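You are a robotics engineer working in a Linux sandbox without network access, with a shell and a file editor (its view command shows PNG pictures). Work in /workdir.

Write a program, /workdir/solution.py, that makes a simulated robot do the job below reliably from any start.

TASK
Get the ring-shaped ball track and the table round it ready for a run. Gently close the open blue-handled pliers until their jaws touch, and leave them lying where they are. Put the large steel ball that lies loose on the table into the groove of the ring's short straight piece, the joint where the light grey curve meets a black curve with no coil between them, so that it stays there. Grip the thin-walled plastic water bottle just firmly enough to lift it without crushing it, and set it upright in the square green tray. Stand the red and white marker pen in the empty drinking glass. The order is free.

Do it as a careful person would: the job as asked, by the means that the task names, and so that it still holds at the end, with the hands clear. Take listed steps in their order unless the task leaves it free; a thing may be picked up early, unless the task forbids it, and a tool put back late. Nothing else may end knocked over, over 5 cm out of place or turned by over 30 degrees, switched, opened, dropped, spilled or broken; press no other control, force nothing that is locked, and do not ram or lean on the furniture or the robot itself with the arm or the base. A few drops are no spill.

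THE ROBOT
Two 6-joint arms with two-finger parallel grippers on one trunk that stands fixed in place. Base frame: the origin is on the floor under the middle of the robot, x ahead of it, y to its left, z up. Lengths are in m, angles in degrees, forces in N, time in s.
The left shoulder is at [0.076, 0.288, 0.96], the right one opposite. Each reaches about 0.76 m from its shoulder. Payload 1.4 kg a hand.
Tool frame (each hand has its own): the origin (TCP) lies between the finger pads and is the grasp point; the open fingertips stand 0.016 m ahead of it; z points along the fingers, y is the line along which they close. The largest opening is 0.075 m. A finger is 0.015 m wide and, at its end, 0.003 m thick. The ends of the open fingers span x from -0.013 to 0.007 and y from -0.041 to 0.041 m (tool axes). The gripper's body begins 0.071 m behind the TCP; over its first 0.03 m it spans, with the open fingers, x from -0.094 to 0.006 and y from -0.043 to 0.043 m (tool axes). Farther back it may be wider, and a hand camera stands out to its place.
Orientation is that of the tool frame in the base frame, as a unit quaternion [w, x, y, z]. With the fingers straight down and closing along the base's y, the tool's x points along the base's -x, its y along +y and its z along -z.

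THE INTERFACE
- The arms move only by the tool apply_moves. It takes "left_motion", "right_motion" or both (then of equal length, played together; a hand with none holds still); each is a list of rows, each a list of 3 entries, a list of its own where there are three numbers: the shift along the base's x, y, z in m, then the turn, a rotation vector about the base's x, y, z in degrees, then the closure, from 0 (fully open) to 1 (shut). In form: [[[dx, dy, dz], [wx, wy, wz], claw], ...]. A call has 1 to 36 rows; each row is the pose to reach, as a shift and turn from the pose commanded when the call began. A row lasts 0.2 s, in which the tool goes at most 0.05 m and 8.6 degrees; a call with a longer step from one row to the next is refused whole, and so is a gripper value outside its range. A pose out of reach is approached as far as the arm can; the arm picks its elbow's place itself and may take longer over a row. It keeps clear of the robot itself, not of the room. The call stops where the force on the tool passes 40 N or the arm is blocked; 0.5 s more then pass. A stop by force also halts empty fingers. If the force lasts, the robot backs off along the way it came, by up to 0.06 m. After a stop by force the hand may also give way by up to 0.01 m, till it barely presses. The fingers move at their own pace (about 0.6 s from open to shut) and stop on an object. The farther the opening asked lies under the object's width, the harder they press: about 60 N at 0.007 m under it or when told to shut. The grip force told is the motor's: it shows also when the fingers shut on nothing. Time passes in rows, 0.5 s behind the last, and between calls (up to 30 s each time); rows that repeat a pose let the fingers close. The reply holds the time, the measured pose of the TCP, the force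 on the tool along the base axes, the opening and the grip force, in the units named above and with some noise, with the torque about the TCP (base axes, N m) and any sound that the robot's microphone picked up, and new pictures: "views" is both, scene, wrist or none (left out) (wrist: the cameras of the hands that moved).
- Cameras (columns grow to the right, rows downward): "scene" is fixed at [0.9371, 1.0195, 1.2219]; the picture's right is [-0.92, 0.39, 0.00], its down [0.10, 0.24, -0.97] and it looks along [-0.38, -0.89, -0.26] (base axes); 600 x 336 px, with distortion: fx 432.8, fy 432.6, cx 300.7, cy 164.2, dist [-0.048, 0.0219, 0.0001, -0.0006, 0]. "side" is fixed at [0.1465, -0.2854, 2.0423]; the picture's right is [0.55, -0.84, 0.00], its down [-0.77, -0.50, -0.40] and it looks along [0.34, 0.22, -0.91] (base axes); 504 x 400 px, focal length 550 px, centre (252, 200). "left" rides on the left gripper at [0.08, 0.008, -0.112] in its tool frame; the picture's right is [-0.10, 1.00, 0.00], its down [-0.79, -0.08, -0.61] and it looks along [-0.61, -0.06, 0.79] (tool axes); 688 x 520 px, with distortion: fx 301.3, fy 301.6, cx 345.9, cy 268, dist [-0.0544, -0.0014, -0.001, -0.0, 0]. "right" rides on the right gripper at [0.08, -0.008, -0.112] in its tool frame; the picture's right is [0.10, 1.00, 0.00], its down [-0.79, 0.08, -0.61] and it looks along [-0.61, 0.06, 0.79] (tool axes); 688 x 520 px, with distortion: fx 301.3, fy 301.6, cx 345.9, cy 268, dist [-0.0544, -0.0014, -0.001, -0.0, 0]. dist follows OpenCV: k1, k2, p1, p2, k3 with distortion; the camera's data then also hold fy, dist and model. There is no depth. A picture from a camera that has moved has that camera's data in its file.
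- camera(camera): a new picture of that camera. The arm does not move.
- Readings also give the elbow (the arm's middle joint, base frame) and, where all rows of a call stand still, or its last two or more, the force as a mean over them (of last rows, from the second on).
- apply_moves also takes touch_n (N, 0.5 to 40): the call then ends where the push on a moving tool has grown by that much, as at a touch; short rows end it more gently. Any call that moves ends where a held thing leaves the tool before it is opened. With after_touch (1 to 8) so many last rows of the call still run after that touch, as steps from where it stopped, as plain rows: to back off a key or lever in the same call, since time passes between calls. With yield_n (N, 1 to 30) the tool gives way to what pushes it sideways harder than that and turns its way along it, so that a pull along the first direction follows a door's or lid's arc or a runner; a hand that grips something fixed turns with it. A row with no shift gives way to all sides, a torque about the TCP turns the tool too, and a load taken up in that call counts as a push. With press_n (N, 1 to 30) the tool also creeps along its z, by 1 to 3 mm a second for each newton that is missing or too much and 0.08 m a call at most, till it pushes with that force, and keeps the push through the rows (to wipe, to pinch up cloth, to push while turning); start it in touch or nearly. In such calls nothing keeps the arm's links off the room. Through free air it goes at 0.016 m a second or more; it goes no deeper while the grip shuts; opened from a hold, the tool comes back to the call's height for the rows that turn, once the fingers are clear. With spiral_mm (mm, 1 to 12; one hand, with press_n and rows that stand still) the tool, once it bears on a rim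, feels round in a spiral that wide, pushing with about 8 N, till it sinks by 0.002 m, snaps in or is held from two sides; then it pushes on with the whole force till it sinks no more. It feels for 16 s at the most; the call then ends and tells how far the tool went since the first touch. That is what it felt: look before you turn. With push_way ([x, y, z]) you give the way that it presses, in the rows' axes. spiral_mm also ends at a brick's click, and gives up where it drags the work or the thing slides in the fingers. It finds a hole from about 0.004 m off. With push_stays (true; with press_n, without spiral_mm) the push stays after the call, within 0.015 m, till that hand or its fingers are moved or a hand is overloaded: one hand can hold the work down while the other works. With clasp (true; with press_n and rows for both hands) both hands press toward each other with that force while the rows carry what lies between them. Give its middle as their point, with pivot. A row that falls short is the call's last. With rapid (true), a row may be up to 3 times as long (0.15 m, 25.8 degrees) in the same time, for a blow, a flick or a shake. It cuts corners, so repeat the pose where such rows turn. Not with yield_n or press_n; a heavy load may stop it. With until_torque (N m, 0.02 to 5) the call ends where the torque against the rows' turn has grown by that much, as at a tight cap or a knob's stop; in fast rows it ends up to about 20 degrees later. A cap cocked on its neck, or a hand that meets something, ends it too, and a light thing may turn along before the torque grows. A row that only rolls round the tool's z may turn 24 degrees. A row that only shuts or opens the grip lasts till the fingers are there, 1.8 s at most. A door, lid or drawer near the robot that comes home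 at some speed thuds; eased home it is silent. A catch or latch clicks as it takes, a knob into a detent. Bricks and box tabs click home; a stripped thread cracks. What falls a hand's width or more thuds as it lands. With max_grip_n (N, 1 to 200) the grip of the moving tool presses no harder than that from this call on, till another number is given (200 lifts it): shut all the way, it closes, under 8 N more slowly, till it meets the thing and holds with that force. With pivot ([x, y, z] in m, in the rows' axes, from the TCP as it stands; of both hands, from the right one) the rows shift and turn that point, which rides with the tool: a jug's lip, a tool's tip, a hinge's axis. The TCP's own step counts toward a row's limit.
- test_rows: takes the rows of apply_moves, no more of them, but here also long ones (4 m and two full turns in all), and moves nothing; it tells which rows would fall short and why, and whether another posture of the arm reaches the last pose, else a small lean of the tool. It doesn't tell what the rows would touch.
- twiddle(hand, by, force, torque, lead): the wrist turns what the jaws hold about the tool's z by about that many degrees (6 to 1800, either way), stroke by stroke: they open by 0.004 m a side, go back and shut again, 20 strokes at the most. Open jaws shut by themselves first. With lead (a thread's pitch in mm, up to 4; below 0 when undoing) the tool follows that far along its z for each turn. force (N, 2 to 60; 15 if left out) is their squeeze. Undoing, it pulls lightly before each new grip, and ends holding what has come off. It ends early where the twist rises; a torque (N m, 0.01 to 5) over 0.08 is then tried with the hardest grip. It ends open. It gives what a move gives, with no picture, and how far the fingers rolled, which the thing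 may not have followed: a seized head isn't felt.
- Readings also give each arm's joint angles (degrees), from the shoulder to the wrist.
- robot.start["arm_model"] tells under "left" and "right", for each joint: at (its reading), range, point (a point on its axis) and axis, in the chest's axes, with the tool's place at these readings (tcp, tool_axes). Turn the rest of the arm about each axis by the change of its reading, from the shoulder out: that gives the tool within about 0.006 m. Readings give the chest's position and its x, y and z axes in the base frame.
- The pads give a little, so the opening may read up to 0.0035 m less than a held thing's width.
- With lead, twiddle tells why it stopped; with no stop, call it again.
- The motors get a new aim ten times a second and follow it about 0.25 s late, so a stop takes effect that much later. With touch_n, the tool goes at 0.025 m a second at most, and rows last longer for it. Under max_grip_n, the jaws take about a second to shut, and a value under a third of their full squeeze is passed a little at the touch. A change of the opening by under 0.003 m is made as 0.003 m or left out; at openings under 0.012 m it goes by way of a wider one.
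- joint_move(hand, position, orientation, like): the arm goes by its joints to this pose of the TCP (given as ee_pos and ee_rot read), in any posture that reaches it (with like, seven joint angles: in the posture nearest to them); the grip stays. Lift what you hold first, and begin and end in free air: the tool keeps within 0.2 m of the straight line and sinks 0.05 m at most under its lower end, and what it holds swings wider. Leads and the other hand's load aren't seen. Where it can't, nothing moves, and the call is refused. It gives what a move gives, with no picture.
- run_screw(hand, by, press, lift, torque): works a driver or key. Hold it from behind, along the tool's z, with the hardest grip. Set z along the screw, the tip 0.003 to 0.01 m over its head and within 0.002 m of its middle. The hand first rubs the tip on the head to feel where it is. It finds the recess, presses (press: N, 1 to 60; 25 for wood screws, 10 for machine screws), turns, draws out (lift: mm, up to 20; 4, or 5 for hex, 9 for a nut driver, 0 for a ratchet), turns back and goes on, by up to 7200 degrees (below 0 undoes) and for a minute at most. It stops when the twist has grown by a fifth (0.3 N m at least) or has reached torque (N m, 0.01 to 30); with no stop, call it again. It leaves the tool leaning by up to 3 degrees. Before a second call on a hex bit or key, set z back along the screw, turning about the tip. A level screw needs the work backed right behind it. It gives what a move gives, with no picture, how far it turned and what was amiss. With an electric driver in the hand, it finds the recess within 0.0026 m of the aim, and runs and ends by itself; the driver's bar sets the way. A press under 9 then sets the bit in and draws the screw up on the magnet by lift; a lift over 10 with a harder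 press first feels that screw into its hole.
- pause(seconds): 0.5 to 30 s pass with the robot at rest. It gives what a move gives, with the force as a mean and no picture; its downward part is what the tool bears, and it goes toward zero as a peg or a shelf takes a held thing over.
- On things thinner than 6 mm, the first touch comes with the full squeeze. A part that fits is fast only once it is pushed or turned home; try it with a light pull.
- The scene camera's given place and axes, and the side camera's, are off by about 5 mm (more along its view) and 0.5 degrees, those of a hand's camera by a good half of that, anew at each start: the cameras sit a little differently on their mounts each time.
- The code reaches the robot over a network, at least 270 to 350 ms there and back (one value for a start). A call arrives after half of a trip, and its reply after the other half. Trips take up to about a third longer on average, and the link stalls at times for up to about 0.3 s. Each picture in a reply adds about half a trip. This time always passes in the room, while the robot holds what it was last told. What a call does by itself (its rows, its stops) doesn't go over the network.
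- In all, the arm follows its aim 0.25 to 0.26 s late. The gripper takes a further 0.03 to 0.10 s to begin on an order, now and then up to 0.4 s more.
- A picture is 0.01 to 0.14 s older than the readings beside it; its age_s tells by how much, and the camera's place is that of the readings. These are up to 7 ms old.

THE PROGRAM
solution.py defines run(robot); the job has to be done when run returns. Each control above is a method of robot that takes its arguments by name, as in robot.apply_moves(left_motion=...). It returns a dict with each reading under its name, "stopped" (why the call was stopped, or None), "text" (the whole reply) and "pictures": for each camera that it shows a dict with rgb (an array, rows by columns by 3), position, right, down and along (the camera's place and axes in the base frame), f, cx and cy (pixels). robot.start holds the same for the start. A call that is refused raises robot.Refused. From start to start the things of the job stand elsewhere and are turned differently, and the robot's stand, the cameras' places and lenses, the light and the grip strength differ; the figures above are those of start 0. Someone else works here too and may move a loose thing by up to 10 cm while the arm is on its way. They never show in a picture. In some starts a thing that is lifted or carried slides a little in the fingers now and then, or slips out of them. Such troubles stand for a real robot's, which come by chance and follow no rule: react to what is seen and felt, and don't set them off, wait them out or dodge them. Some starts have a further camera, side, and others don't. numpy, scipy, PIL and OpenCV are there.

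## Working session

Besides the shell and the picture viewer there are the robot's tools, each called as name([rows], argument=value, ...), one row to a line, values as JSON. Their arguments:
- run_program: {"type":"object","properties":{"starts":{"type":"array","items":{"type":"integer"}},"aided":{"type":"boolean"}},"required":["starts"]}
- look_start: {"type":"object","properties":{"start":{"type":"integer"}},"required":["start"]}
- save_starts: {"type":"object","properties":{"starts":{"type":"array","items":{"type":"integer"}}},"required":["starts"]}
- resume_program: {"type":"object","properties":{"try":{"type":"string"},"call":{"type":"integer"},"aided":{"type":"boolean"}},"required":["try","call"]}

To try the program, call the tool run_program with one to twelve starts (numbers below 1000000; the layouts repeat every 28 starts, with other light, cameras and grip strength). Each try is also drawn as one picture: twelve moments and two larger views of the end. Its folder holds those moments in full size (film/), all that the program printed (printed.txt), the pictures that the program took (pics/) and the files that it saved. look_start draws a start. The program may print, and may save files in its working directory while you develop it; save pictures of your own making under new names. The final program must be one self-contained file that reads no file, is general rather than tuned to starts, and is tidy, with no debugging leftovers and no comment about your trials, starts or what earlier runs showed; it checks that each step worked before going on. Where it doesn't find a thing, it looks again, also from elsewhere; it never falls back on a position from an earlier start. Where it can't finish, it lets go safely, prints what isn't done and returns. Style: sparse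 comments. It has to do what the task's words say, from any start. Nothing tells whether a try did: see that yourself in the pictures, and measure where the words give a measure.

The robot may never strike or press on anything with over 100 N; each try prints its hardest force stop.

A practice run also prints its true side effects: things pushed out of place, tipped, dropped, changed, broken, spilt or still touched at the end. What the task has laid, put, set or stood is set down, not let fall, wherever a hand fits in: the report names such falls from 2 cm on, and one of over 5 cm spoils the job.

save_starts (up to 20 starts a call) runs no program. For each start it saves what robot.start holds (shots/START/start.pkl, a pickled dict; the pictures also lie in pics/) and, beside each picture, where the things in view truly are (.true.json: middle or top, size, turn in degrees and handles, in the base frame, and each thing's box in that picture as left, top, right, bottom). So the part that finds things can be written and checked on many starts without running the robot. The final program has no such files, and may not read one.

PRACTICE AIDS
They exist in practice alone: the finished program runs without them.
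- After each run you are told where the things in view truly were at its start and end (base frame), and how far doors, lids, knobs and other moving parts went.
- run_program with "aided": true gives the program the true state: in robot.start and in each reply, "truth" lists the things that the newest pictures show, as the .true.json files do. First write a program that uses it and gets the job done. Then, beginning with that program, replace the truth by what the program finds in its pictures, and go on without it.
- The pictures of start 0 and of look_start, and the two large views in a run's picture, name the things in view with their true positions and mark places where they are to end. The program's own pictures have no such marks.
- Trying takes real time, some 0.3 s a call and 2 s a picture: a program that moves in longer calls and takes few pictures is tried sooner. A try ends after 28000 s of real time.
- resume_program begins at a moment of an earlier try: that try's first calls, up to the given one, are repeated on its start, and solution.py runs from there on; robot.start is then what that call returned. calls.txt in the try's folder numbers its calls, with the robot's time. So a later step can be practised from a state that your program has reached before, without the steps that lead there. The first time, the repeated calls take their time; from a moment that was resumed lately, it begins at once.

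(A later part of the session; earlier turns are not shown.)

```bash
cd /workdir && ls && wc -l src/*.py solution.py && tail -30 solution.py
```

```text
dev
pics
runs
shots
solution.py
src
start0
   159 src/a_kin.py
   286 src/b_cal.py
   291 src/c_see.py
    95 src/d_solids.py
   355 src/e_arm.py
   222 src/f_job.py
   385 src/g_tasks.py
  1873 solution.py
  3666 total
    lk=Arm.look; poses=[]
    def g2(s,*a,**k):
        v=lk(s,*a,**k)
        if s.job.calibration: poses.append((len(b.log)-1,v.at,v.axes,v.errors,getattr(v,'support',-1),v.in_front))
        return v
    Arm.look=g2
    fc=find_close
    def g4(name,view,old):
        new=fc(name,view,old)
        note('   close',name,*((round(new.score,2),np.round((new.at-old.at)[:2]*1e3,1),round(new.yaw-old.yaw,1)) if new else ('none',))); return new
    globals()['find_close']=g4
    try: _main(b)
    except BaseException: traceback.print_exc()
    finally:
        pr('stops',[(k,d['stopped'].split(': ')[1][4:16]) for k,d in enumerate(b.log) if d.get('stopped')])
        b.save(); pickle.dump(dict(notes=notes,rounds=rounds,poses=poses),open('notes.pkl','wb')); pr('t',b.last.get('time'))

_run=run
def run(robot):
    import signal, faulthandler
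    def boom(*a): raise TimeoutError('watchdog')
    try:
        signal.signal(signal.SIGALRM,boom); signal.alarm(WATCHDOG)
    except Exception as e: print('no alarm',e)
    try: faulthandler.dump_traceback_later(WATCHDOG+60,exit=True)
    except Exception as e: print('no faulthandler',e)
    try: _run(robot)
    finally:
        try: signal.alarm(0); faulthandler.cancel_dump_traceback_later()
        except Exception: pass
```

run_program(starts=[453869,862136,149261,891457,481463,68981,2235,268524,864309,686153,587486,41572], aided=true)

```text
start 453869: the program ran to its end; ended at 1191 s after 469 calls; force stops 0; side effects: none; picture: runs/024_start453869/film.png
truly, at the start (base frame, m): pliers handle middle [0.409, -0.009, 0.755], turned to 25.0 degrees (shut 0.0, open 30.0); large steel ball middle [0.544, 0.095, 0.759], turned -75.0 degrees; straight track groove top [0.655, 0.192, 0.791], turned -10.0 degrees; water bottle middle [0.81, -0.175, 0.856], turned 51.0 degrees; pin tray top [0.601, -0.163, 0.752], turned -135.0 degrees; marker pen middle [0.59, -0.044, 0.759], turned -42.0 degrees; rinsing glass middle [0.727, 0.006, 0.796], turned 103.0 degrees; steel ball middle [0.514, 0.376, 0.798], turned -135.0 degrees; coil lead middle [0.483, 0.424, 0.796]; taped coil middle [0.517, 0.4, 0.789], turned -98.0 degrees; speckled track curve middle [0.554, 0.266, 0.787], turned -135.0 degrees; sensor wire middle [0.581, 0.366, 0.791]; sensor wire middle [0.581, 0.379, 0.792]; jumper wire middle [0.656, 0.385, 0.796]; jumper wire middle [0.669, 0.368, 0.799]; controller board middle [0.638, 0.407, 0.757], turned 5.0 degrees
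truly, at the end (base frame, m): pliers handle middle [0.409, 0.003, 0.755], turned to -0.0 degrees (shut 0.0, open 30.0); large steel ball middle [0.652, 0.191, 0.809], turned -50.0 degrees; straight track groove top [0.655, 0.189, 0.791], turned -9.0 degrees; water bottle middle [0.598, -0.163, 0.858], turned 65.0 degrees; pin tray top [0.601, -0.163, 0.752], turned -135.0 degrees; marker pen middle [0.746, -0.002, 0.827], turned 156.0 degrees; rinsing glass middle [0.727, 0.006, 0.796], turned 103.0 degrees; coil lead middle [0.483, 0.424, 0.796]; steel ball middle [0.514, 0.376, 0.798], turned -135.0 degrees; taped coil middle [0.517, 0.4, 0.789], turned -98.0 degrees; sensor wire middle [0.581, 0.379, 0.792]; sensor wire middle [0.581, 0.366, 0.791]; speckled track curve middle [0.554, 0.266, 0.787], turned -135.0 degrees; sensor wire middle [0.46, 0.597, 0.754]; lid middle [0.598, -0.163, 0.962], turned 65.0 degrees; sensor wire middle [0.468, 0.597, 0.755]
truly, parts that move: pliers handle turns from 0 (shut) to 30 (open) degrees: 25 at the start, -0 to 25 on the way, -0 at the end; tare button slides from 0 (shut) to 2 (open) mm: -0 at the start, -0 to -0 on the way, -0 at the end; scale power button slides from 0 (shut) to 2 (open) mm: -0 at the start, -0 to -0 on the way, -0 at the end
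232    fetch_bottle True
366    turn_pen True
470 all done
stops []
t 1190.6

start 862136: the program ran to its end; ended at 996 s after 398 calls; force stops 0; side effects: none; picture: runs/024_start862136/film.png
truly, at the start (base frame, m): pliers handle middle [0.374, 0.027, 0.755], turned to 25.0 degrees (shut 0.0, open 30.0); large steel ball middle [0.532, 0.122, 0.759], turned -52.0 degrees; straight track groove top [0.62, 0.227, 0.791], turned -10.0 degrees; water bottle middle [0.754, 0.022, 0.856], turned 172.0 degrees; pin tray top [0.566, -0.127, 0.752], turned -135.0 degrees; marker pen middle [0.465, -0.059, 0.759], turned 28.0 degrees; rinsing glass middle [0.573, 0.06, 0.796], turned -127.0 degrees; long-nose pliers middle [0.41, 0.057, 0.755], turned -45.0 degrees; speckled track curve middle [0.518, 0.301, 0.787], turned -135.0 degrees; pin tray middle [0.566, -0.127, 0.76], turned -135.0 degrees; steel ball middle [0.478, 0.411, 0.798], turned -135.0 degrees
truly, at the end (base frame, m): pliers handle middle [0.373, 0.038, 0.755], turned to -0.0 degrees (shut 0.0, open 30.0); large steel ball middle [0.612, 0.227, 0.81], turned -15.0 degrees; straight track groove top [0.619, 0.224, 0.791], turned -10.0 degrees; water bottle middle [0.56, -0.13, 0.858], turned 167.0 degrees; pin tray top [0.566, -0.127, 0.752], turned -135.0 degrees; marker pen middle [0.577, 0.06, 0.829], turned -20.0 degrees; rinsing glass middle [0.573, 0.06, 0.796], turned -127.0 degrees; coil lead middle [0.448, 0.459, 0.796]; steel ball middle [0.478, 0.411, 0.798], turned -135.0 degrees; taped coil middle [0.482, 0.435, 0.789], turned -98.0 degrees; sensor wire middle [0.545, 0.402, 0.791]; sensor wire middle [0.546, 0.414, 0.792]; speckled track curve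 middle [0.518, 0.301, 0.787], turned -135.0 degrees; lid middle [0.56, -0.13, 0.962], turned 167.0 degrees; sensor wire middle [0.425, 0.632, 0.754]; sensor wire middle [0.433, 0.632, 0.755]
truly, parts that move: pliers handle turns from 0 (shut) to 30 (open) degrees: 25 at the start, -0 to 25 on the way, -0 at the end; tare button slides from 0 (shut) to 2 (open) mm: -0 at the start, -0 to -0 on the way, -0 at the end; scale power button slides from 0 (shut) to 2 (open) mm: -0 at the start, -0 to -0 on the way, -0 at the end
219    fetch_bottle True
399 all done
stops []
t 995.8

start 149261: the program ran to its end; ended at 891 s after 366 calls; force stops 0; side effects: none; picture: runs/024_start149261/film.png
truly, at the start (base frame, m): pliers handle middle [0.409, -0.009, 0.755], turned to 25.0 degrees (shut 0.0, open 30.0); large steel ball middle [0.542, 0.092, 0.759], turned -178.0 degrees; straight track groove top [0.655, 0.192, 0.791], turned -10.0 degrees; water bottle middle [0.772, 0.001, 0.856], turned 172.0 degrees; pin tray top [0.601, -0.163, 0.752], turned -135.0 degrees; marker pen middle [0.516, -0.064, 0.759], turned -135.0 degrees; rinsing glass middle [0.631, 0.052, 0.796], turned 21.0 degrees; coil lead middle [0.483, 0.424, 0.796]; taped coil middle [0.517, 0.4, 0.789], turned -98.0 degrees; speckled track curve middle [0.554, 0.266, 0.787], turned -135.0 degrees; sensor wire middle [0.581, 0.366, 0.791]; pin tray middle [0.601, -0.163, 0.76], turned -135.0 degrees; jumper wire middle [0.656, 0.385, 0.796]; jumper wire middle [0.669, 0.368, 0.799]; controller board middle [0.638, 0.407, 0.757], turned 5.0 degrees; long-nose pliers middle [0.446, 0.021, 0.755], turned -45.0 degrees
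truly, at the end (base frame, m): pliers handle middle [0.409, 0.003, 0.755], turned to -0.0 degrees (shut 0.0, open 30.0); large steel ball middle [0.656, 0.188, 0.809], turned -164.0 degrees; straight track groove top [0.655, 0.187, 0.791], turned -9.0 degrees; water bottle middle [0.611, -0.161, 0.858], turned -174.0 degrees; pin tray top [0.601, -0.163, 0.752], turned -135.0 degrees; marker pen middle [0.554, 0.045, 0.827], turned -35.0 degrees; rinsing glass middle [0.539, 0.057, 0.796], turned 20.0 degrees; coil lead middle [0.483, 0.424, 0.796]; taped coil middle [0.517, 0.4, 0.789], turned -98.0 degrees; speckled track curve middle [0.554, 0.266, 0.787], turned -135.0 degrees; sensor wire middle [0.46, 0.597, 0.754]; sensor wire middle [0.468, 0.597, 0.755]; lid middle [0.611, -0.161, 0.962], turned -174.0 degrees; coil lead middle [0.489, 0.61, 0.754]; coil lead middle [0.478, 0.617, 0.752]; charcoal track curve middle [0.596, 0.519, 0.783], turned -135.0 degrees
truly, parts that move: pliers handle turns from 0 (shut) to 30 (open) degrees: 25 at the start, -0 to 25 on the way, -0 at the end; tare button slides from 0 (shut) to 2 (open) mm: -0 at the start, -0 to -0 on the way, -0 at the end; scale power button slides from 0 (shut) to 2 (open) mm: -0 at the start, -0 to -0 on the way, -0 at the end
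307    doubt glass True
314    found again glass
367 all done
stops []
t 891.2

start 891457: the program ran to its end; ended at 834 s after 339 calls; force stops 0; side effects: none; picture: runs/024_start891457/film.png
truly, at the start (base frame, m): pliers handle middle [0.409, -0.009, 0.755], turned to 25.0 degrees (shut 0.0, open 30.0); large steel ball middle [0.542, 0.092, 0.759], turned -178.0 degrees; straight track groove top [0.655, 0.192, 0.791], turned -10.0 degrees; water bottle middle [0.772, 0.001, 0.856], turned 172.0 degrees; pin tray top [0.601, -0.163, 0.752], turned -135.0 degrees; marker pen middle [0.516, -0.064, 0.759], turned -135.0 degrees; rinsing glass middle [0.631, 0.052, 0.796], turned 21.0 degrees; long-nose pliers middle [0.446, 0.021, 0.755], turned -45.0 degrees; speckled track curve middle [0.554, 0.266, 0.787], turned -135.0 degrees; steel ball middle [0.514, 0.376, 0.798], turned -135.0 degrees; coil lead middle [0.483, 0.424, 0.796]; taped coil middle [0.517, 0.4, 0.789], turned -98.0 degrees; sensor wire middle [0.581, 0.366, 0.791]; sensor wire middle [0.581, 0.379, 0.792]; pin tray middle [0.601, -0.163, 0.76], turned -135.0 degrees; straight track piece middle [0.654, 0.187, 0.781], turned -10.0 degrees
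truly, at the end (base frame, m): pliers handle middle [0.409, 0.003, 0.755], turned to -0.0 degrees (shut 0.0, open 30.0); large steel ball middle [0.654, 0.192, 0.809], turned -156.0 degrees; straight track groove top [0.655, 0.191, 0.791], turned -10.0 degrees; water bottle middle [0.601, -0.162, 0.858], turned -174.0 degrees; pin tray top [0.601, -0.163, 0.752], turned -135.0 degrees; marker pen middle [0.652, 0.043, 0.828], turned -18.0 degrees; rinsing glass middle [0.631, 0.052, 0.796], turned 21.0 degrees; coil lead middle [0.483, 0.424, 0.796]; steel ball middle [0.514, 0.376, 0.798], turned -135.0 degrees; taped coil middle [0.517, 0.4, 0.789], turned -98.0 degrees; lid middle [0.601, -0.162, 0.962], turned -174.0 degrees; speckled track curve middle [0.554, 0.266, 0.787], turned -135.0 degrees; sensor wire middle [0.46, 0.597, 0.754]; sensor wire middle [0.468, 0.597, 0.755]; coil lead middle [0.489, 0.61, 0.754]; coil lead middle [0.478, 0.617, 0.752]
truly, parts that move: pliers handle turns from 0 (shut) to 30 (open) degrees: 25 at the start, -0 to 25 on the way, -0 at the end; tare button slides from 0 (shut) to 2 (open) mm: -0 at the start, -0 to -0 on the way, -0 at the end; scale power button slides from 0 (shut) to 2 (open) mm: -0 at the start, -0 to -0 on the way, -0 at the end
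340 all done
stops []
t 834.2

start 481463: the program ran to its end; ended at 1127 s after 467 calls; force stops 0; side effects: none; picture: runs/024_start481463/film.png
truly, at the start (base frame, m): pliers handle middle [0.445, -0.044, 0.755], turned to 25.0 degrees (shut 0.0, open 30.0); large steel ball middle [0.569, 0.059, 0.759], turned 5.0 degrees; straight track groove top [0.69, 0.156, 0.791], turned -10.0 degrees; water bottle middle [0.798, -0.12, 0.856], turned 150.0 degrees; pin tray top [0.636, -0.198, 0.752], turned -135.0 degrees; marker pen middle [0.578, -0.11, 0.759], turned -156.0 degrees; rinsing glass middle [0.703, -0.001, 0.796], turned -139.0 degrees; coil lead middle [0.519, 0.388, 0.796]; steel ball middle [0.549, 0.341, 0.798], turned -135.0 degrees; taped coil middle [0.552, 0.365, 0.789], turned -98.0 degrees; long-nose pliers middle [0.481, -0.014, 0.755], turned -45.0 degrees; speckled track curve middle [0.589, 0.231, 0.787], turned -135.0 degrees; sensor wire middle [0.616, 0.331, 0.791]; sensor wire middle [0.617, 0.344, 0.792]; sensor wire middle [0.496, 0.562, 0.754]; sensor wire middle [0.504, 0.562, 0.755]
truly, at the end (base frame, m): pliers handle middle [0.444, -0.032, 0.755], turned to -0.0 degrees (shut 0.0, open 30.0); large steel ball middle [0.687, 0.159, 0.809], turned 28.0 degrees; straight track groove top [0.69, 0.157, 0.791], turned -10.0 degrees; water bottle middle [0.636, -0.198, 0.858], turned 150.0 degrees; pin tray top [0.636, -0.198, 0.752], turned -135.0 degrees; marker pen middle [0.724, -0.005, 0.828], turned 170.0 degrees; rinsing glass middle [0.703, -0.001, 0.796], turned -139.0 degrees; coil lead middle [0.519, 0.388, 0.796]; taped coil middle [0.552, 0.365, 0.789], turned -98.0 degrees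; lid middle [0.636, -0.198, 0.962], turned 150.0 degrees; sensor wire middle [0.496, 0.562, 0.754]; sensor wire middle [0.504, 0.562, 0.755]; coil lead middle [0.513, 0.582, 0.752]; coil lead middle [0.524, 0.575, 0.754]; speckled track curve middle [0.589, 0.231, 0.787], turned -135.0 degrees; charcoal track curve middle [0.631, 0.483, 0.783], turned -135.0 degrees
truly, parts that move: pliers handle turns from 0 (shut) to 30 (open) degrees: 25 at the start, -0 to 25 on the way, -0 at the end; tare button slides from 0 (shut) to 2 (open) mm: -0 at the start, -0 to -0 on the way, -0 at the end; scale power button slides from 0 (shut) to 2 (open) mm: -0 at the start, -0 to -0 on the way, -0 at the end
300    doubt pen True
300 stand the pen in the glass: no pen at the known place
362    turn_pen True
468 all done
stops [(240, 'arm was bloc')]
t 1127.1

start 68981: the program ran to its end; ended at 1014 s after 416 calls; force stops 0; side effects: none; picture: runs/024_start68981/film.png
truly, at the start (base frame, m): pliers handle middle [0.409, -0.009, 0.755], turned to 25.0 degrees (shut 0.0, open 30.0); large steel ball middle [0.544, 0.095, 0.759], turned -75.0 degrees; straight track groove top [0.655, 0.192, 0.791], turned -10.0 degrees; water bottle middle [0.81, -0.175, 0.856], turned 51.0 degrees; pin tray top [0.601, -0.163, 0.752], turned -135.0 degrees; marker pen middle [0.59, -0.044, 0.759], turned -42.0 degrees; rinsing glass middle [0.727, 0.006, 0.796], turned 103.0 degrees; long-nose pliers middle [0.446, 0.021, 0.755], turned -45.0 degrees; speckled track curve middle [0.554, 0.266, 0.787], turned -135.0 degrees
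truly, at the end (base frame, m): pliers handle middle [0.408, 0.001, 0.755], turned to -0.0 degrees (shut 0.0, open 30.0); large steel ball middle [0.65, 0.192, 0.81], turned -45.0 degrees; straight track groove top [0.655, 0.19, 0.791], turned -9.0 degrees; water bottle middle [0.601, -0.161, 0.858], turned 60.0 degrees; pin tray top [0.602, -0.163, 0.752], turned -135.0 degrees; marker pen middle [0.714, 0.001, 0.821], turned 35.0 degrees; rinsing glass middle [0.727, 0.006, 0.796], turned 103.0 degrees; coil lead middle [0.483, 0.424, 0.796]; steel ball middle [0.514, 0.376, 0.798], turned -135.0 degrees; taped coil middle [0.517, 0.4, 0.789], turned -98.0 degrees; sensor wire middle [0.581, 0.379, 0.792]; sensor wire middle [0.581, 0.366, 0.791]; speckled track curve middle [0.554, 0.266, 0.787], turned -135.0 degrees; sensor wire middle [0.46, 0.597, 0.754]; lid middle [0.601, -0.161, 0.962], turned 60.0 degrees; sensor wire middle [0.468, 0.597, 0.755]
truly, parts that move: pliers handle turns from 0 (shut) to 30 (open) degrees: 25 at the start, -0 to 25 on the way, -0 at the end; tare button slides from 0 (shut) to 2 (open) mm: -0 at the start, -0 to -0 on the way, -0 at the end; scale power button slides from 0 (shut) to 2 (open) mm: -0 at the start, -0 to -0 on the way, -0 at the end
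231    fetch_bottle True
417 all done
stops []
t 1013.7

start 2235: the program ran to its end; ended at 1171 s after 484 calls; force stops 0; side effects: none; picture: runs/024_start2235/film.png
truly, at the start (base frame, m): pliers handle middle [0.409, -0.079, 0.755], turned to 25.0 degrees (shut 0.0, open 30.0); large steel ball middle [0.564, 0.035, 0.759], turned 165.0 degrees; straight track groove top [0.655, 0.121, 0.791], turned -10.0 degrees; water bottle middle [0.809, -0.229, 0.856], turned 51.0 degrees; pin tray top [0.601, -0.233, 0.752], turned -135.0 degrees; marker pen middle [0.59, -0.06, 0.759], turned 33.0 degrees; rinsing glass middle [0.733, -0.156, 0.796], turned 97.0 degrees; coil lead middle [0.483, 0.353, 0.796]; steel ball middle [0.514, 0.305, 0.798], turned -135.0 degrees; taped coil middle [0.517, 0.329, 0.789], turned -98.0 degrees; long-nose pliers middle [0.446, -0.049, 0.755], turned -45.0 degrees; sensor wire middle [0.581, 0.296, 0.791]; speckled track curve middle [0.554, 0.195, 0.787], turned -135.0 degrees; sensor wire middle [0.46, 0.526, 0.754]; sensor wire middle [0.468, 0.526, 0.755]; coil lead middle [0.489, 0.539, 0.754]
truly, at the end (base frame, m): pliers handle middle [0.409, -0.068, 0.755], turned to -0.0 degrees (shut 0.0, open 30.0); large steel ball middle [0.651, 0.123, 0.809], turned -177.0 degrees; straight track groove top [0.655, 0.121, 0.791], turned -10.0 degrees; water bottle middle [0.596, -0.233, 0.858], turned 82.0 degrees; pin tray top [0.601, -0.233, 0.752], turned -135.0 degrees; marker pen middle [0.735, -0.152, 0.829], turned -16.0 degrees; rinsing glass middle [0.733, -0.156, 0.796], turned 97.0 degrees; taped coil middle [0.517, 0.329, 0.789], turned -98.0 degrees; lid middle [0.596,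 -0.233, 0.962], turned 82.0 degrees; sensor wire middle [0.46, 0.526, 0.754]; sensor wire middle [0.468, 0.526, 0.755]; coil lead middle [0.478, 0.546, 0.752]; coil lead middle [0.489, 0.539, 0.754]; sensor wire middle [0.581, 0.296, 0.791]; charcoal track curve middle [0.596, 0.448, 0.783], turned -135.0 degrees; speckled track curve middle [0.554, 0.195, 0.787], turned -135.0 degrees
truly, parts that move: pliers handle turns from 0 (shut) to 30 (open) degrees: 25 at the start, -0 to 25 on the way, -0 at the end; tare button slides from 0 (shut) to 2 (open) mm: -0 at the start, -0 to -0 on the way, -0 at the end; scale power button slides from 0 (shut) to 2 (open) mm: -0 at the start, -0 to -0 on the way, -0 at the end
233    fetch_bottle True
370    turn_pen True
485 all done
stops []
t 1171.1

start 268524: the program ran to its end; ended at 996 s after 404 calls; force stops 0; side effects: none; picture: runs/024_start268524/film.png
truly, at the start (base frame, m): pliers handle middle [0.409, -0.009, 0.755], turned to 25.0 degrees (shut 0.0, open 30.0); large steel ball middle [0.59, 0.12, 0.759], turned -32.0 degrees; straight track groove top [0.655, 0.192, 0.791], turned -10.0 degrees; water bottle middle [0.754, -0.043, 0.856], turned 29.0 degrees; pin tray top [0.601, -0.163, 0.752], turned -135.0 degrees; marker pen middle [0.462, -0.076, 0.759], turned -40.0 degrees; rinsing glass middle [0.666, 0.048, 0.796], turned -145.0 degrees; long-nose pliers middle [0.446, 0.021, 0.755], turned -45.0 degrees; speckled track curve middle [0.554, 0.266, 0.787], turned -135.0 degrees; steel ball middle [0.514, 0.376, 0.798], turned -135.0 degrees
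truly, at the end (base frame, m): pliers handle middle [0.408, 0.003, 0.755], turned to -0.0 degrees (shut 0.0, open 30.0); large steel ball middle [0.652, 0.19, 0.809], turned -43.0 degrees; straight track groove top [0.654, 0.188, 0.791], turned -10.0 degrees; water bottle middle [0.598, -0.161, 0.858], turned 27.0 degrees; pin tray top [0.601, -0.163, 0.752], turned -135.0 degrees; marker pen middle [0.675, 0.056, 0.822], turned -147.0 degrees; rinsing glass middle [0.666, 0.048, 0.796], turned -145.0 degrees; coil lead middle [0.483, 0.424, 0.796]; steel ball middle [0.514, 0.376, 0.798], turned -135.0 degrees; taped coil middle [0.517, 0.4, 0.789], turned -98.0 degrees; sensor wire middle [0.581, 0.379, 0.792]; sensor wire middle [0.581, 0.366, 0.791]; speckled track curve middle [0.554, 0.266, 0.787], turned -135.0 degrees; lid middle [0.598, -0.161, 0.962], turned 27.0 degrees; sensor wire middle [0.46, 0.597, 0.754]; sensor wire middle [0.468, 0.597, 0.755]
truly, parts that move: pliers handle turns from 0 (shut) to 30 (open) degrees: 25 at the start, -0 to 25 on the way, -0 at the end; tare button slides from 0 (shut) to 2 (open) mm: -0 at the start, -0 to -0 on the way, -0 at the end; scale power button slides from 0 (shut) to 2 (open) mm: -0 at the start, -0 to -0 on the way, -0 at the end
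137    doubt ball True
137 put the ball in the groove: no ball at the known place
185    doubt ball False
405 all done
stops []
t 996.2

start 864309: the program ran to its end; ended at 1008 s after 399 calls; force stops 0; side effects: none; picture: runs/024_start864309/film.png
truly, at the start (base frame, m): pliers handle middle [0.374, 0.027, 0.755], turned to 25.0 degrees (shut 0.0, open 30.0); large steel ball middle [0.53, 0.16, 0.759], turned 2.0 degrees; straight track groove top [0.62, 0.227, 0.791], turned -10.0 degrees; water bottle middle [0.753, -0.1, 0.856], turned -116.0 degrees; pin tray top [0.566, -0.127, 0.752], turned -135.0 degrees; marker pen middle [0.506, 0.046, 0.759], turned 138.0 degrees; rinsing glass middle [0.686, 0.055, 0.796], turned -140.0 degrees; long-nose pliers middle [0.41, 0.057, 0.755], turned -45.0 degrees; speckled track curve middle [0.518, 0.301, 0.787], turned -135.0 degrees; pin tray middle [0.566, -0.127, 0.76], turned -135.0 degrees; steel ball middle [0.478, 0.411, 0.798], turned -135.0 degrees; coil lead middle [0.448, 0.459, 0.796]
truly, at the end (base frame, m): pliers handle middle [0.375, 0.04, 0.755], turned to -0.0 degrees (shut 0.0, open 30.0); large steel ball middle [0.615, 0.226, 0.809], turned 113.0 degrees; straight track groove top [0.619, 0.224, 0.791], turned -9.0 degrees; water bottle middle [0.566, -0.125, 0.858], turned -117.0 degrees; pin tray top [0.566, -0.127, 0.752], turned -135.0 degrees; marker pen middle [0.69, 0.056, 0.829], turned 58.0 degrees; rinsing glass middle [0.686, 0.055, 0.796], turned -139.0 degrees; coil lead middle [0.448, 0.459, 0.796]; steel ball middle [0.478, 0.411, 0.798], turned -135.0 degrees; taped coil middle [0.482, 0.435, 0.789], turned -98.0 degrees; sensor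 wire middle [0.545, 0.402, 0.791]; sensor wire middle [0.546, 0.414, 0.792]; speckled track curve middle [0.518, 0.301, 0.787], turned -135.0 degrees; lid middle [0.566, -0.125, 0.962], turned -117.0 degrees; sensor wire middle [0.425, 0.632, 0.754]; sensor wire middle [0.433, 0.632, 0.755]
truly, parts that move: pliers handle turns from 0 (shut) to 30 (open) degrees: 25 at the start, -0 to 25 on the way, -0 at the end; tare button slides from 0 (shut) to 2 (open) mm: -0 at the start, -0 to -0 on the way, -0 at the end; scale power button slides from 0 (shut) to 2 (open) mm: -0 at the start, -0 to -0 on the way, -0 at the end
280    doubt pen True
280 stand the pen in the glass: no pen at the known place
400 all done
stops []
t 1008.2

start 686153: the program ran to its end; ended at 856 s after 336 calls; force stops 0; side effects: none; picture: runs/024_start686153/film.png
truly, at the start (base frame, m): pliers handle middle [0.409, -0.009, 0.755], turned to 25.0 degrees (shut 0.0, open 30.0); large steel ball middle [0.556, 0.076, 0.759], turned 128.0 degrees; straight track groove top [0.655, 0.192, 0.791], turned -10.0 degrees; water bottle middle [0.776, -0.199, 0.856], turned 19.0 degrees; pin tray top [0.601, -0.163, 0.752], turned -135.0 degrees; marker pen middle [0.475, -0.086, 0.759], turned -34.0 degrees; rinsing glass middle [0.738, -0.041, 0.796], turned -119.0 degrees; coil lead middle [0.483, 0.424, 0.796]; steel ball middle [0.514, 0.376, 0.798], turned -135.0 degrees; taped coil middle [0.517, 0.4, 0.789], turned -98.0 degrees; speckled track curve middle [0.554, 0.266, 0.787], turned -135.0 degrees; long-nose pliers middle [0.446, 0.021, 0.755], turned -45.0 degrees; sensor wire middle [0.581, 0.366, 0.791]; sensor wire middle [0.581, 0.379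, 0.792]; jumper wire middle [0.656, 0.385, 0.796]; sensor wire middle [0.46, 0.597, 0.754]
truly, at the end (base frame, m): pliers handle middle [0.408, 0.001, 0.755], turned to -0.0 degrees (shut 0.0, open 30.0); large steel ball middle [0.651, 0.191, 0.81], turned 150.0 degrees; straight track groove top [0.654, 0.189, 0.791], turned -9.0 degrees; water bottle middle [0.601, -0.165, 0.858], turned 18.0 degrees; pin tray top [0.601, -0.163, 0.752], turned -135.0 degrees; marker pen middle [0.738, -0.038, 0.829], turned -4.0 degrees; rinsing glass middle [0.738, -0.041, 0.796], turned -119.0 degrees; coil lead middle [0.483, 0.424, 0.796]; steel ball middle [0.514, 0.376, 0.798], turned -135.0 degrees; taped coil middle [0.517, 0.4, 0.789], turned -98.0 degrees; sensor wire middle [0.581, 0.379, 0.792]; sensor wire middle [0.581, 0.366, 0.791]; lid middle [0.601, -0.165, 0.962], turned 18.0 degrees; sensor wire middle [0.46, 0.597, 0.754]; sensor wire middle [0.468, 0.597, 0.755]; speckled track curve middle [0.554, 0.266, 0.787], turned -135.0 degrees
truly, parts that move: pliers handle turns from 0 (shut) to 30 (open) degrees: 25 at the start, -0 to 25 on the way, -0 at the end; tare button slides from 0 (shut) to 2 (open) mm: -0 at the start, -0 to -0 on the way, -0 at the end; scale power button slides from 0 (shut) to 2 (open) mm: -0 at the start, -0 to -0 on the way, -0 at the end
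337 all done
stops []
t 856.2

start 587486: the program ran to its end; ended at 1259 s after 531 calls; force stops 0; side effects: none; picture: runs/024_start587486/film.png
truly, at the start (base frame, m): pliers handle middle [0.409, -0.009, 0.755], turned to 25.0 degrees (shut 0.0, open 30.0); large steel ball middle [0.554, 0.071, 0.759], turned 120.0 degrees; straight track groove top [0.655, 0.192, 0.791], turned -10.0 degrees; water bottle middle [0.739, -0.131, 0.856], turned 170.0 degrees; pin tray top [0.601, -0.163, 0.752], turned -135.0 degrees; marker pen middle [0.577, -0.061, 0.759], turned 44.0 degrees; rinsing glass middle [0.776, -0.006, 0.796], turned 155.0 degrees; pin tray middle [0.601, -0.163, 0.76], turned -135.0 degrees; long-nose pliers middle [0.446, 0.021, 0.755], turned -45.0 degrees; lid middle [0.739, -0.131, 0.96], turned 170.0 degrees; speckled track curve middle [0.554, 0.266, 0.787], turned -135.0 degrees; steel ball middle [0.514, 0.376, 0.798], turned -135.0 degrees
truly, at the end (base frame, m): pliers handle middle [0.409, 0.002, 0.755], turned to -0.0 degrees (shut 0.0, open 30.0); large steel ball middle [0.651, 0.191, 0.809], turned 137.0 degrees; straight track groove top [0.655, 0.19, 0.791], turned -9.0 degrees; water bottle middle [0.599, -0.162, 0.858], turned 165.0 degrees; pin tray top [0.601, -0.163, 0.752], turned -135.0 degrees; marker pen middle [0.765, -0.004, 0.822], turned -19.0 degrees; rinsing glass middle [0.776, -0.006, 0.796], turned 155.0 degrees; coil lead middle [0.483, 0.424, 0.796]; steel ball middle [0.514, 0.376, 0.798], turned -135.0 degrees; taped coil middle [0.517, 0.4, 0.789], turned -98.0 degrees; sensor wire middle [0.581, 0.379, 0.792]; sensor wire middle [0.581, 0.366, 0.791]; lid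 middle [0.599, -0.162, 0.962], turned 165.0 degrees; speckled track curve middle [0.554, 0.266, 0.787], turned -135.0 degrees; sensor wire middle [0.46, 0.597, 0.754]; sensor wire middle [0.468, 0.597, 0.755]
truly, parts that move: pliers handle turns from 0 (shut) to 30 (open) degrees: 25 at the start, -0 to 25 on the way, -0 at the end; tare button slides from 0 (shut) to 2 (open) mm: -0 at the start, -0 to -0 on the way, -0 at the end; scale power button slides from 0 (shut) to 2 (open) mm: -0 at the start, -0 to -0 on the way, -0 at the end
299    turn_pen True
360 stand the pen in the glass: the pen slipped out
426    turn_pen True
532 all done
stops [(359, 'held thing l')]
t 1258.8

start 41572: the program ran to its end; ended at 1043 s after 429 calls; force stops 0; side effects: none; picture: runs/024_start41572/film.png
truly, at the start (base frame, m): pliers handle middle [0.409, -0.009, 0.755], turned to 25.0 degrees (shut 0.0, open 30.0); large steel ball middle [0.583, 0.123, 0.759], turned 36.0 degrees; straight track groove top [0.655, 0.192, 0.791], turned -10.0 degrees; water bottle middle [0.725, -0.03, 0.856], turned -107.0 degrees; pin tray top [0.601, -0.163, 0.752], turned -135.0 degrees; marker pen middle [0.533, -0.099, 0.759], turned 52.0 degrees; rinsing glass middle [0.614, 0.008, 0.796], turned -43.0 degrees; pin tray middle [0.601, -0.163, 0.76], turned -135.0 degrees; long-nose pliers middle [0.446, 0.021, 0.755], turned -45.0 degrees; speckled track curve middle [0.554, 0.266, 0.787], turned -135.0 degrees; lid middle [0.725, -0.03, 0.96], turned -107.0 degrees; steel ball middle [0.514, 0.376, 0.798], turned -135.0 degrees
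truly, at the end (base frame, m): pliers handle middle [0.408, 0.003, 0.755], turned to -0.0 degrees (shut 0.0, open 30.0); large steel ball middle [0.655, 0.193, 0.809], turned 12.0 degrees; straight track groove top [0.655, 0.192, 0.791], turned -10.0 degrees; water bottle middle [0.599, -0.167, 0.858], turned -107.0 degrees; pin tray top [0.601, -0.163, 0.752], turned -135.0 degrees; marker pen middle [0.622, -0.01, 0.827], turned 114.0 degrees; rinsing glass middle [0.614, 0.008, 0.796], turned -43.0 degrees; coil lead middle [0.483, 0.424, 0.796]; steel ball middle [0.514, 0.376, 0.798], turned -135.0 degrees; taped coil middle [0.517, 0.4, 0.789], turned -98.0 degrees; sensor wire middle [0.581, 0.379, 0.792]; sensor wire middle [0.581, 0.366, 0.791]; lid middle [0.599, -0.167, 0.962], turned -107.0 degrees; speckled track curve middle [0.554, 0.266, 0.787], turned -135.0 degrees; sensor wire middle [0.46, 0.597, 0.754]; sensor wire middle [0.468, 0.597, 0.755]
truly, parts that move: pliers handle turns from 0 (shut) to 30 (open) degrees: 25 at the start, -0 to 25 on the way, -0 at the end; tare button slides from 0 (shut) to 2 (open) mm: -0 at the start, -0 to -0 on the way, -0 at the end; scale power button slides from 0 (shut) to 2 (open) mm: -0 at the start, -0 to -0 on the way, -0 at the end
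318    turn_pen True
430 all done
stops []
t 1043.0
```

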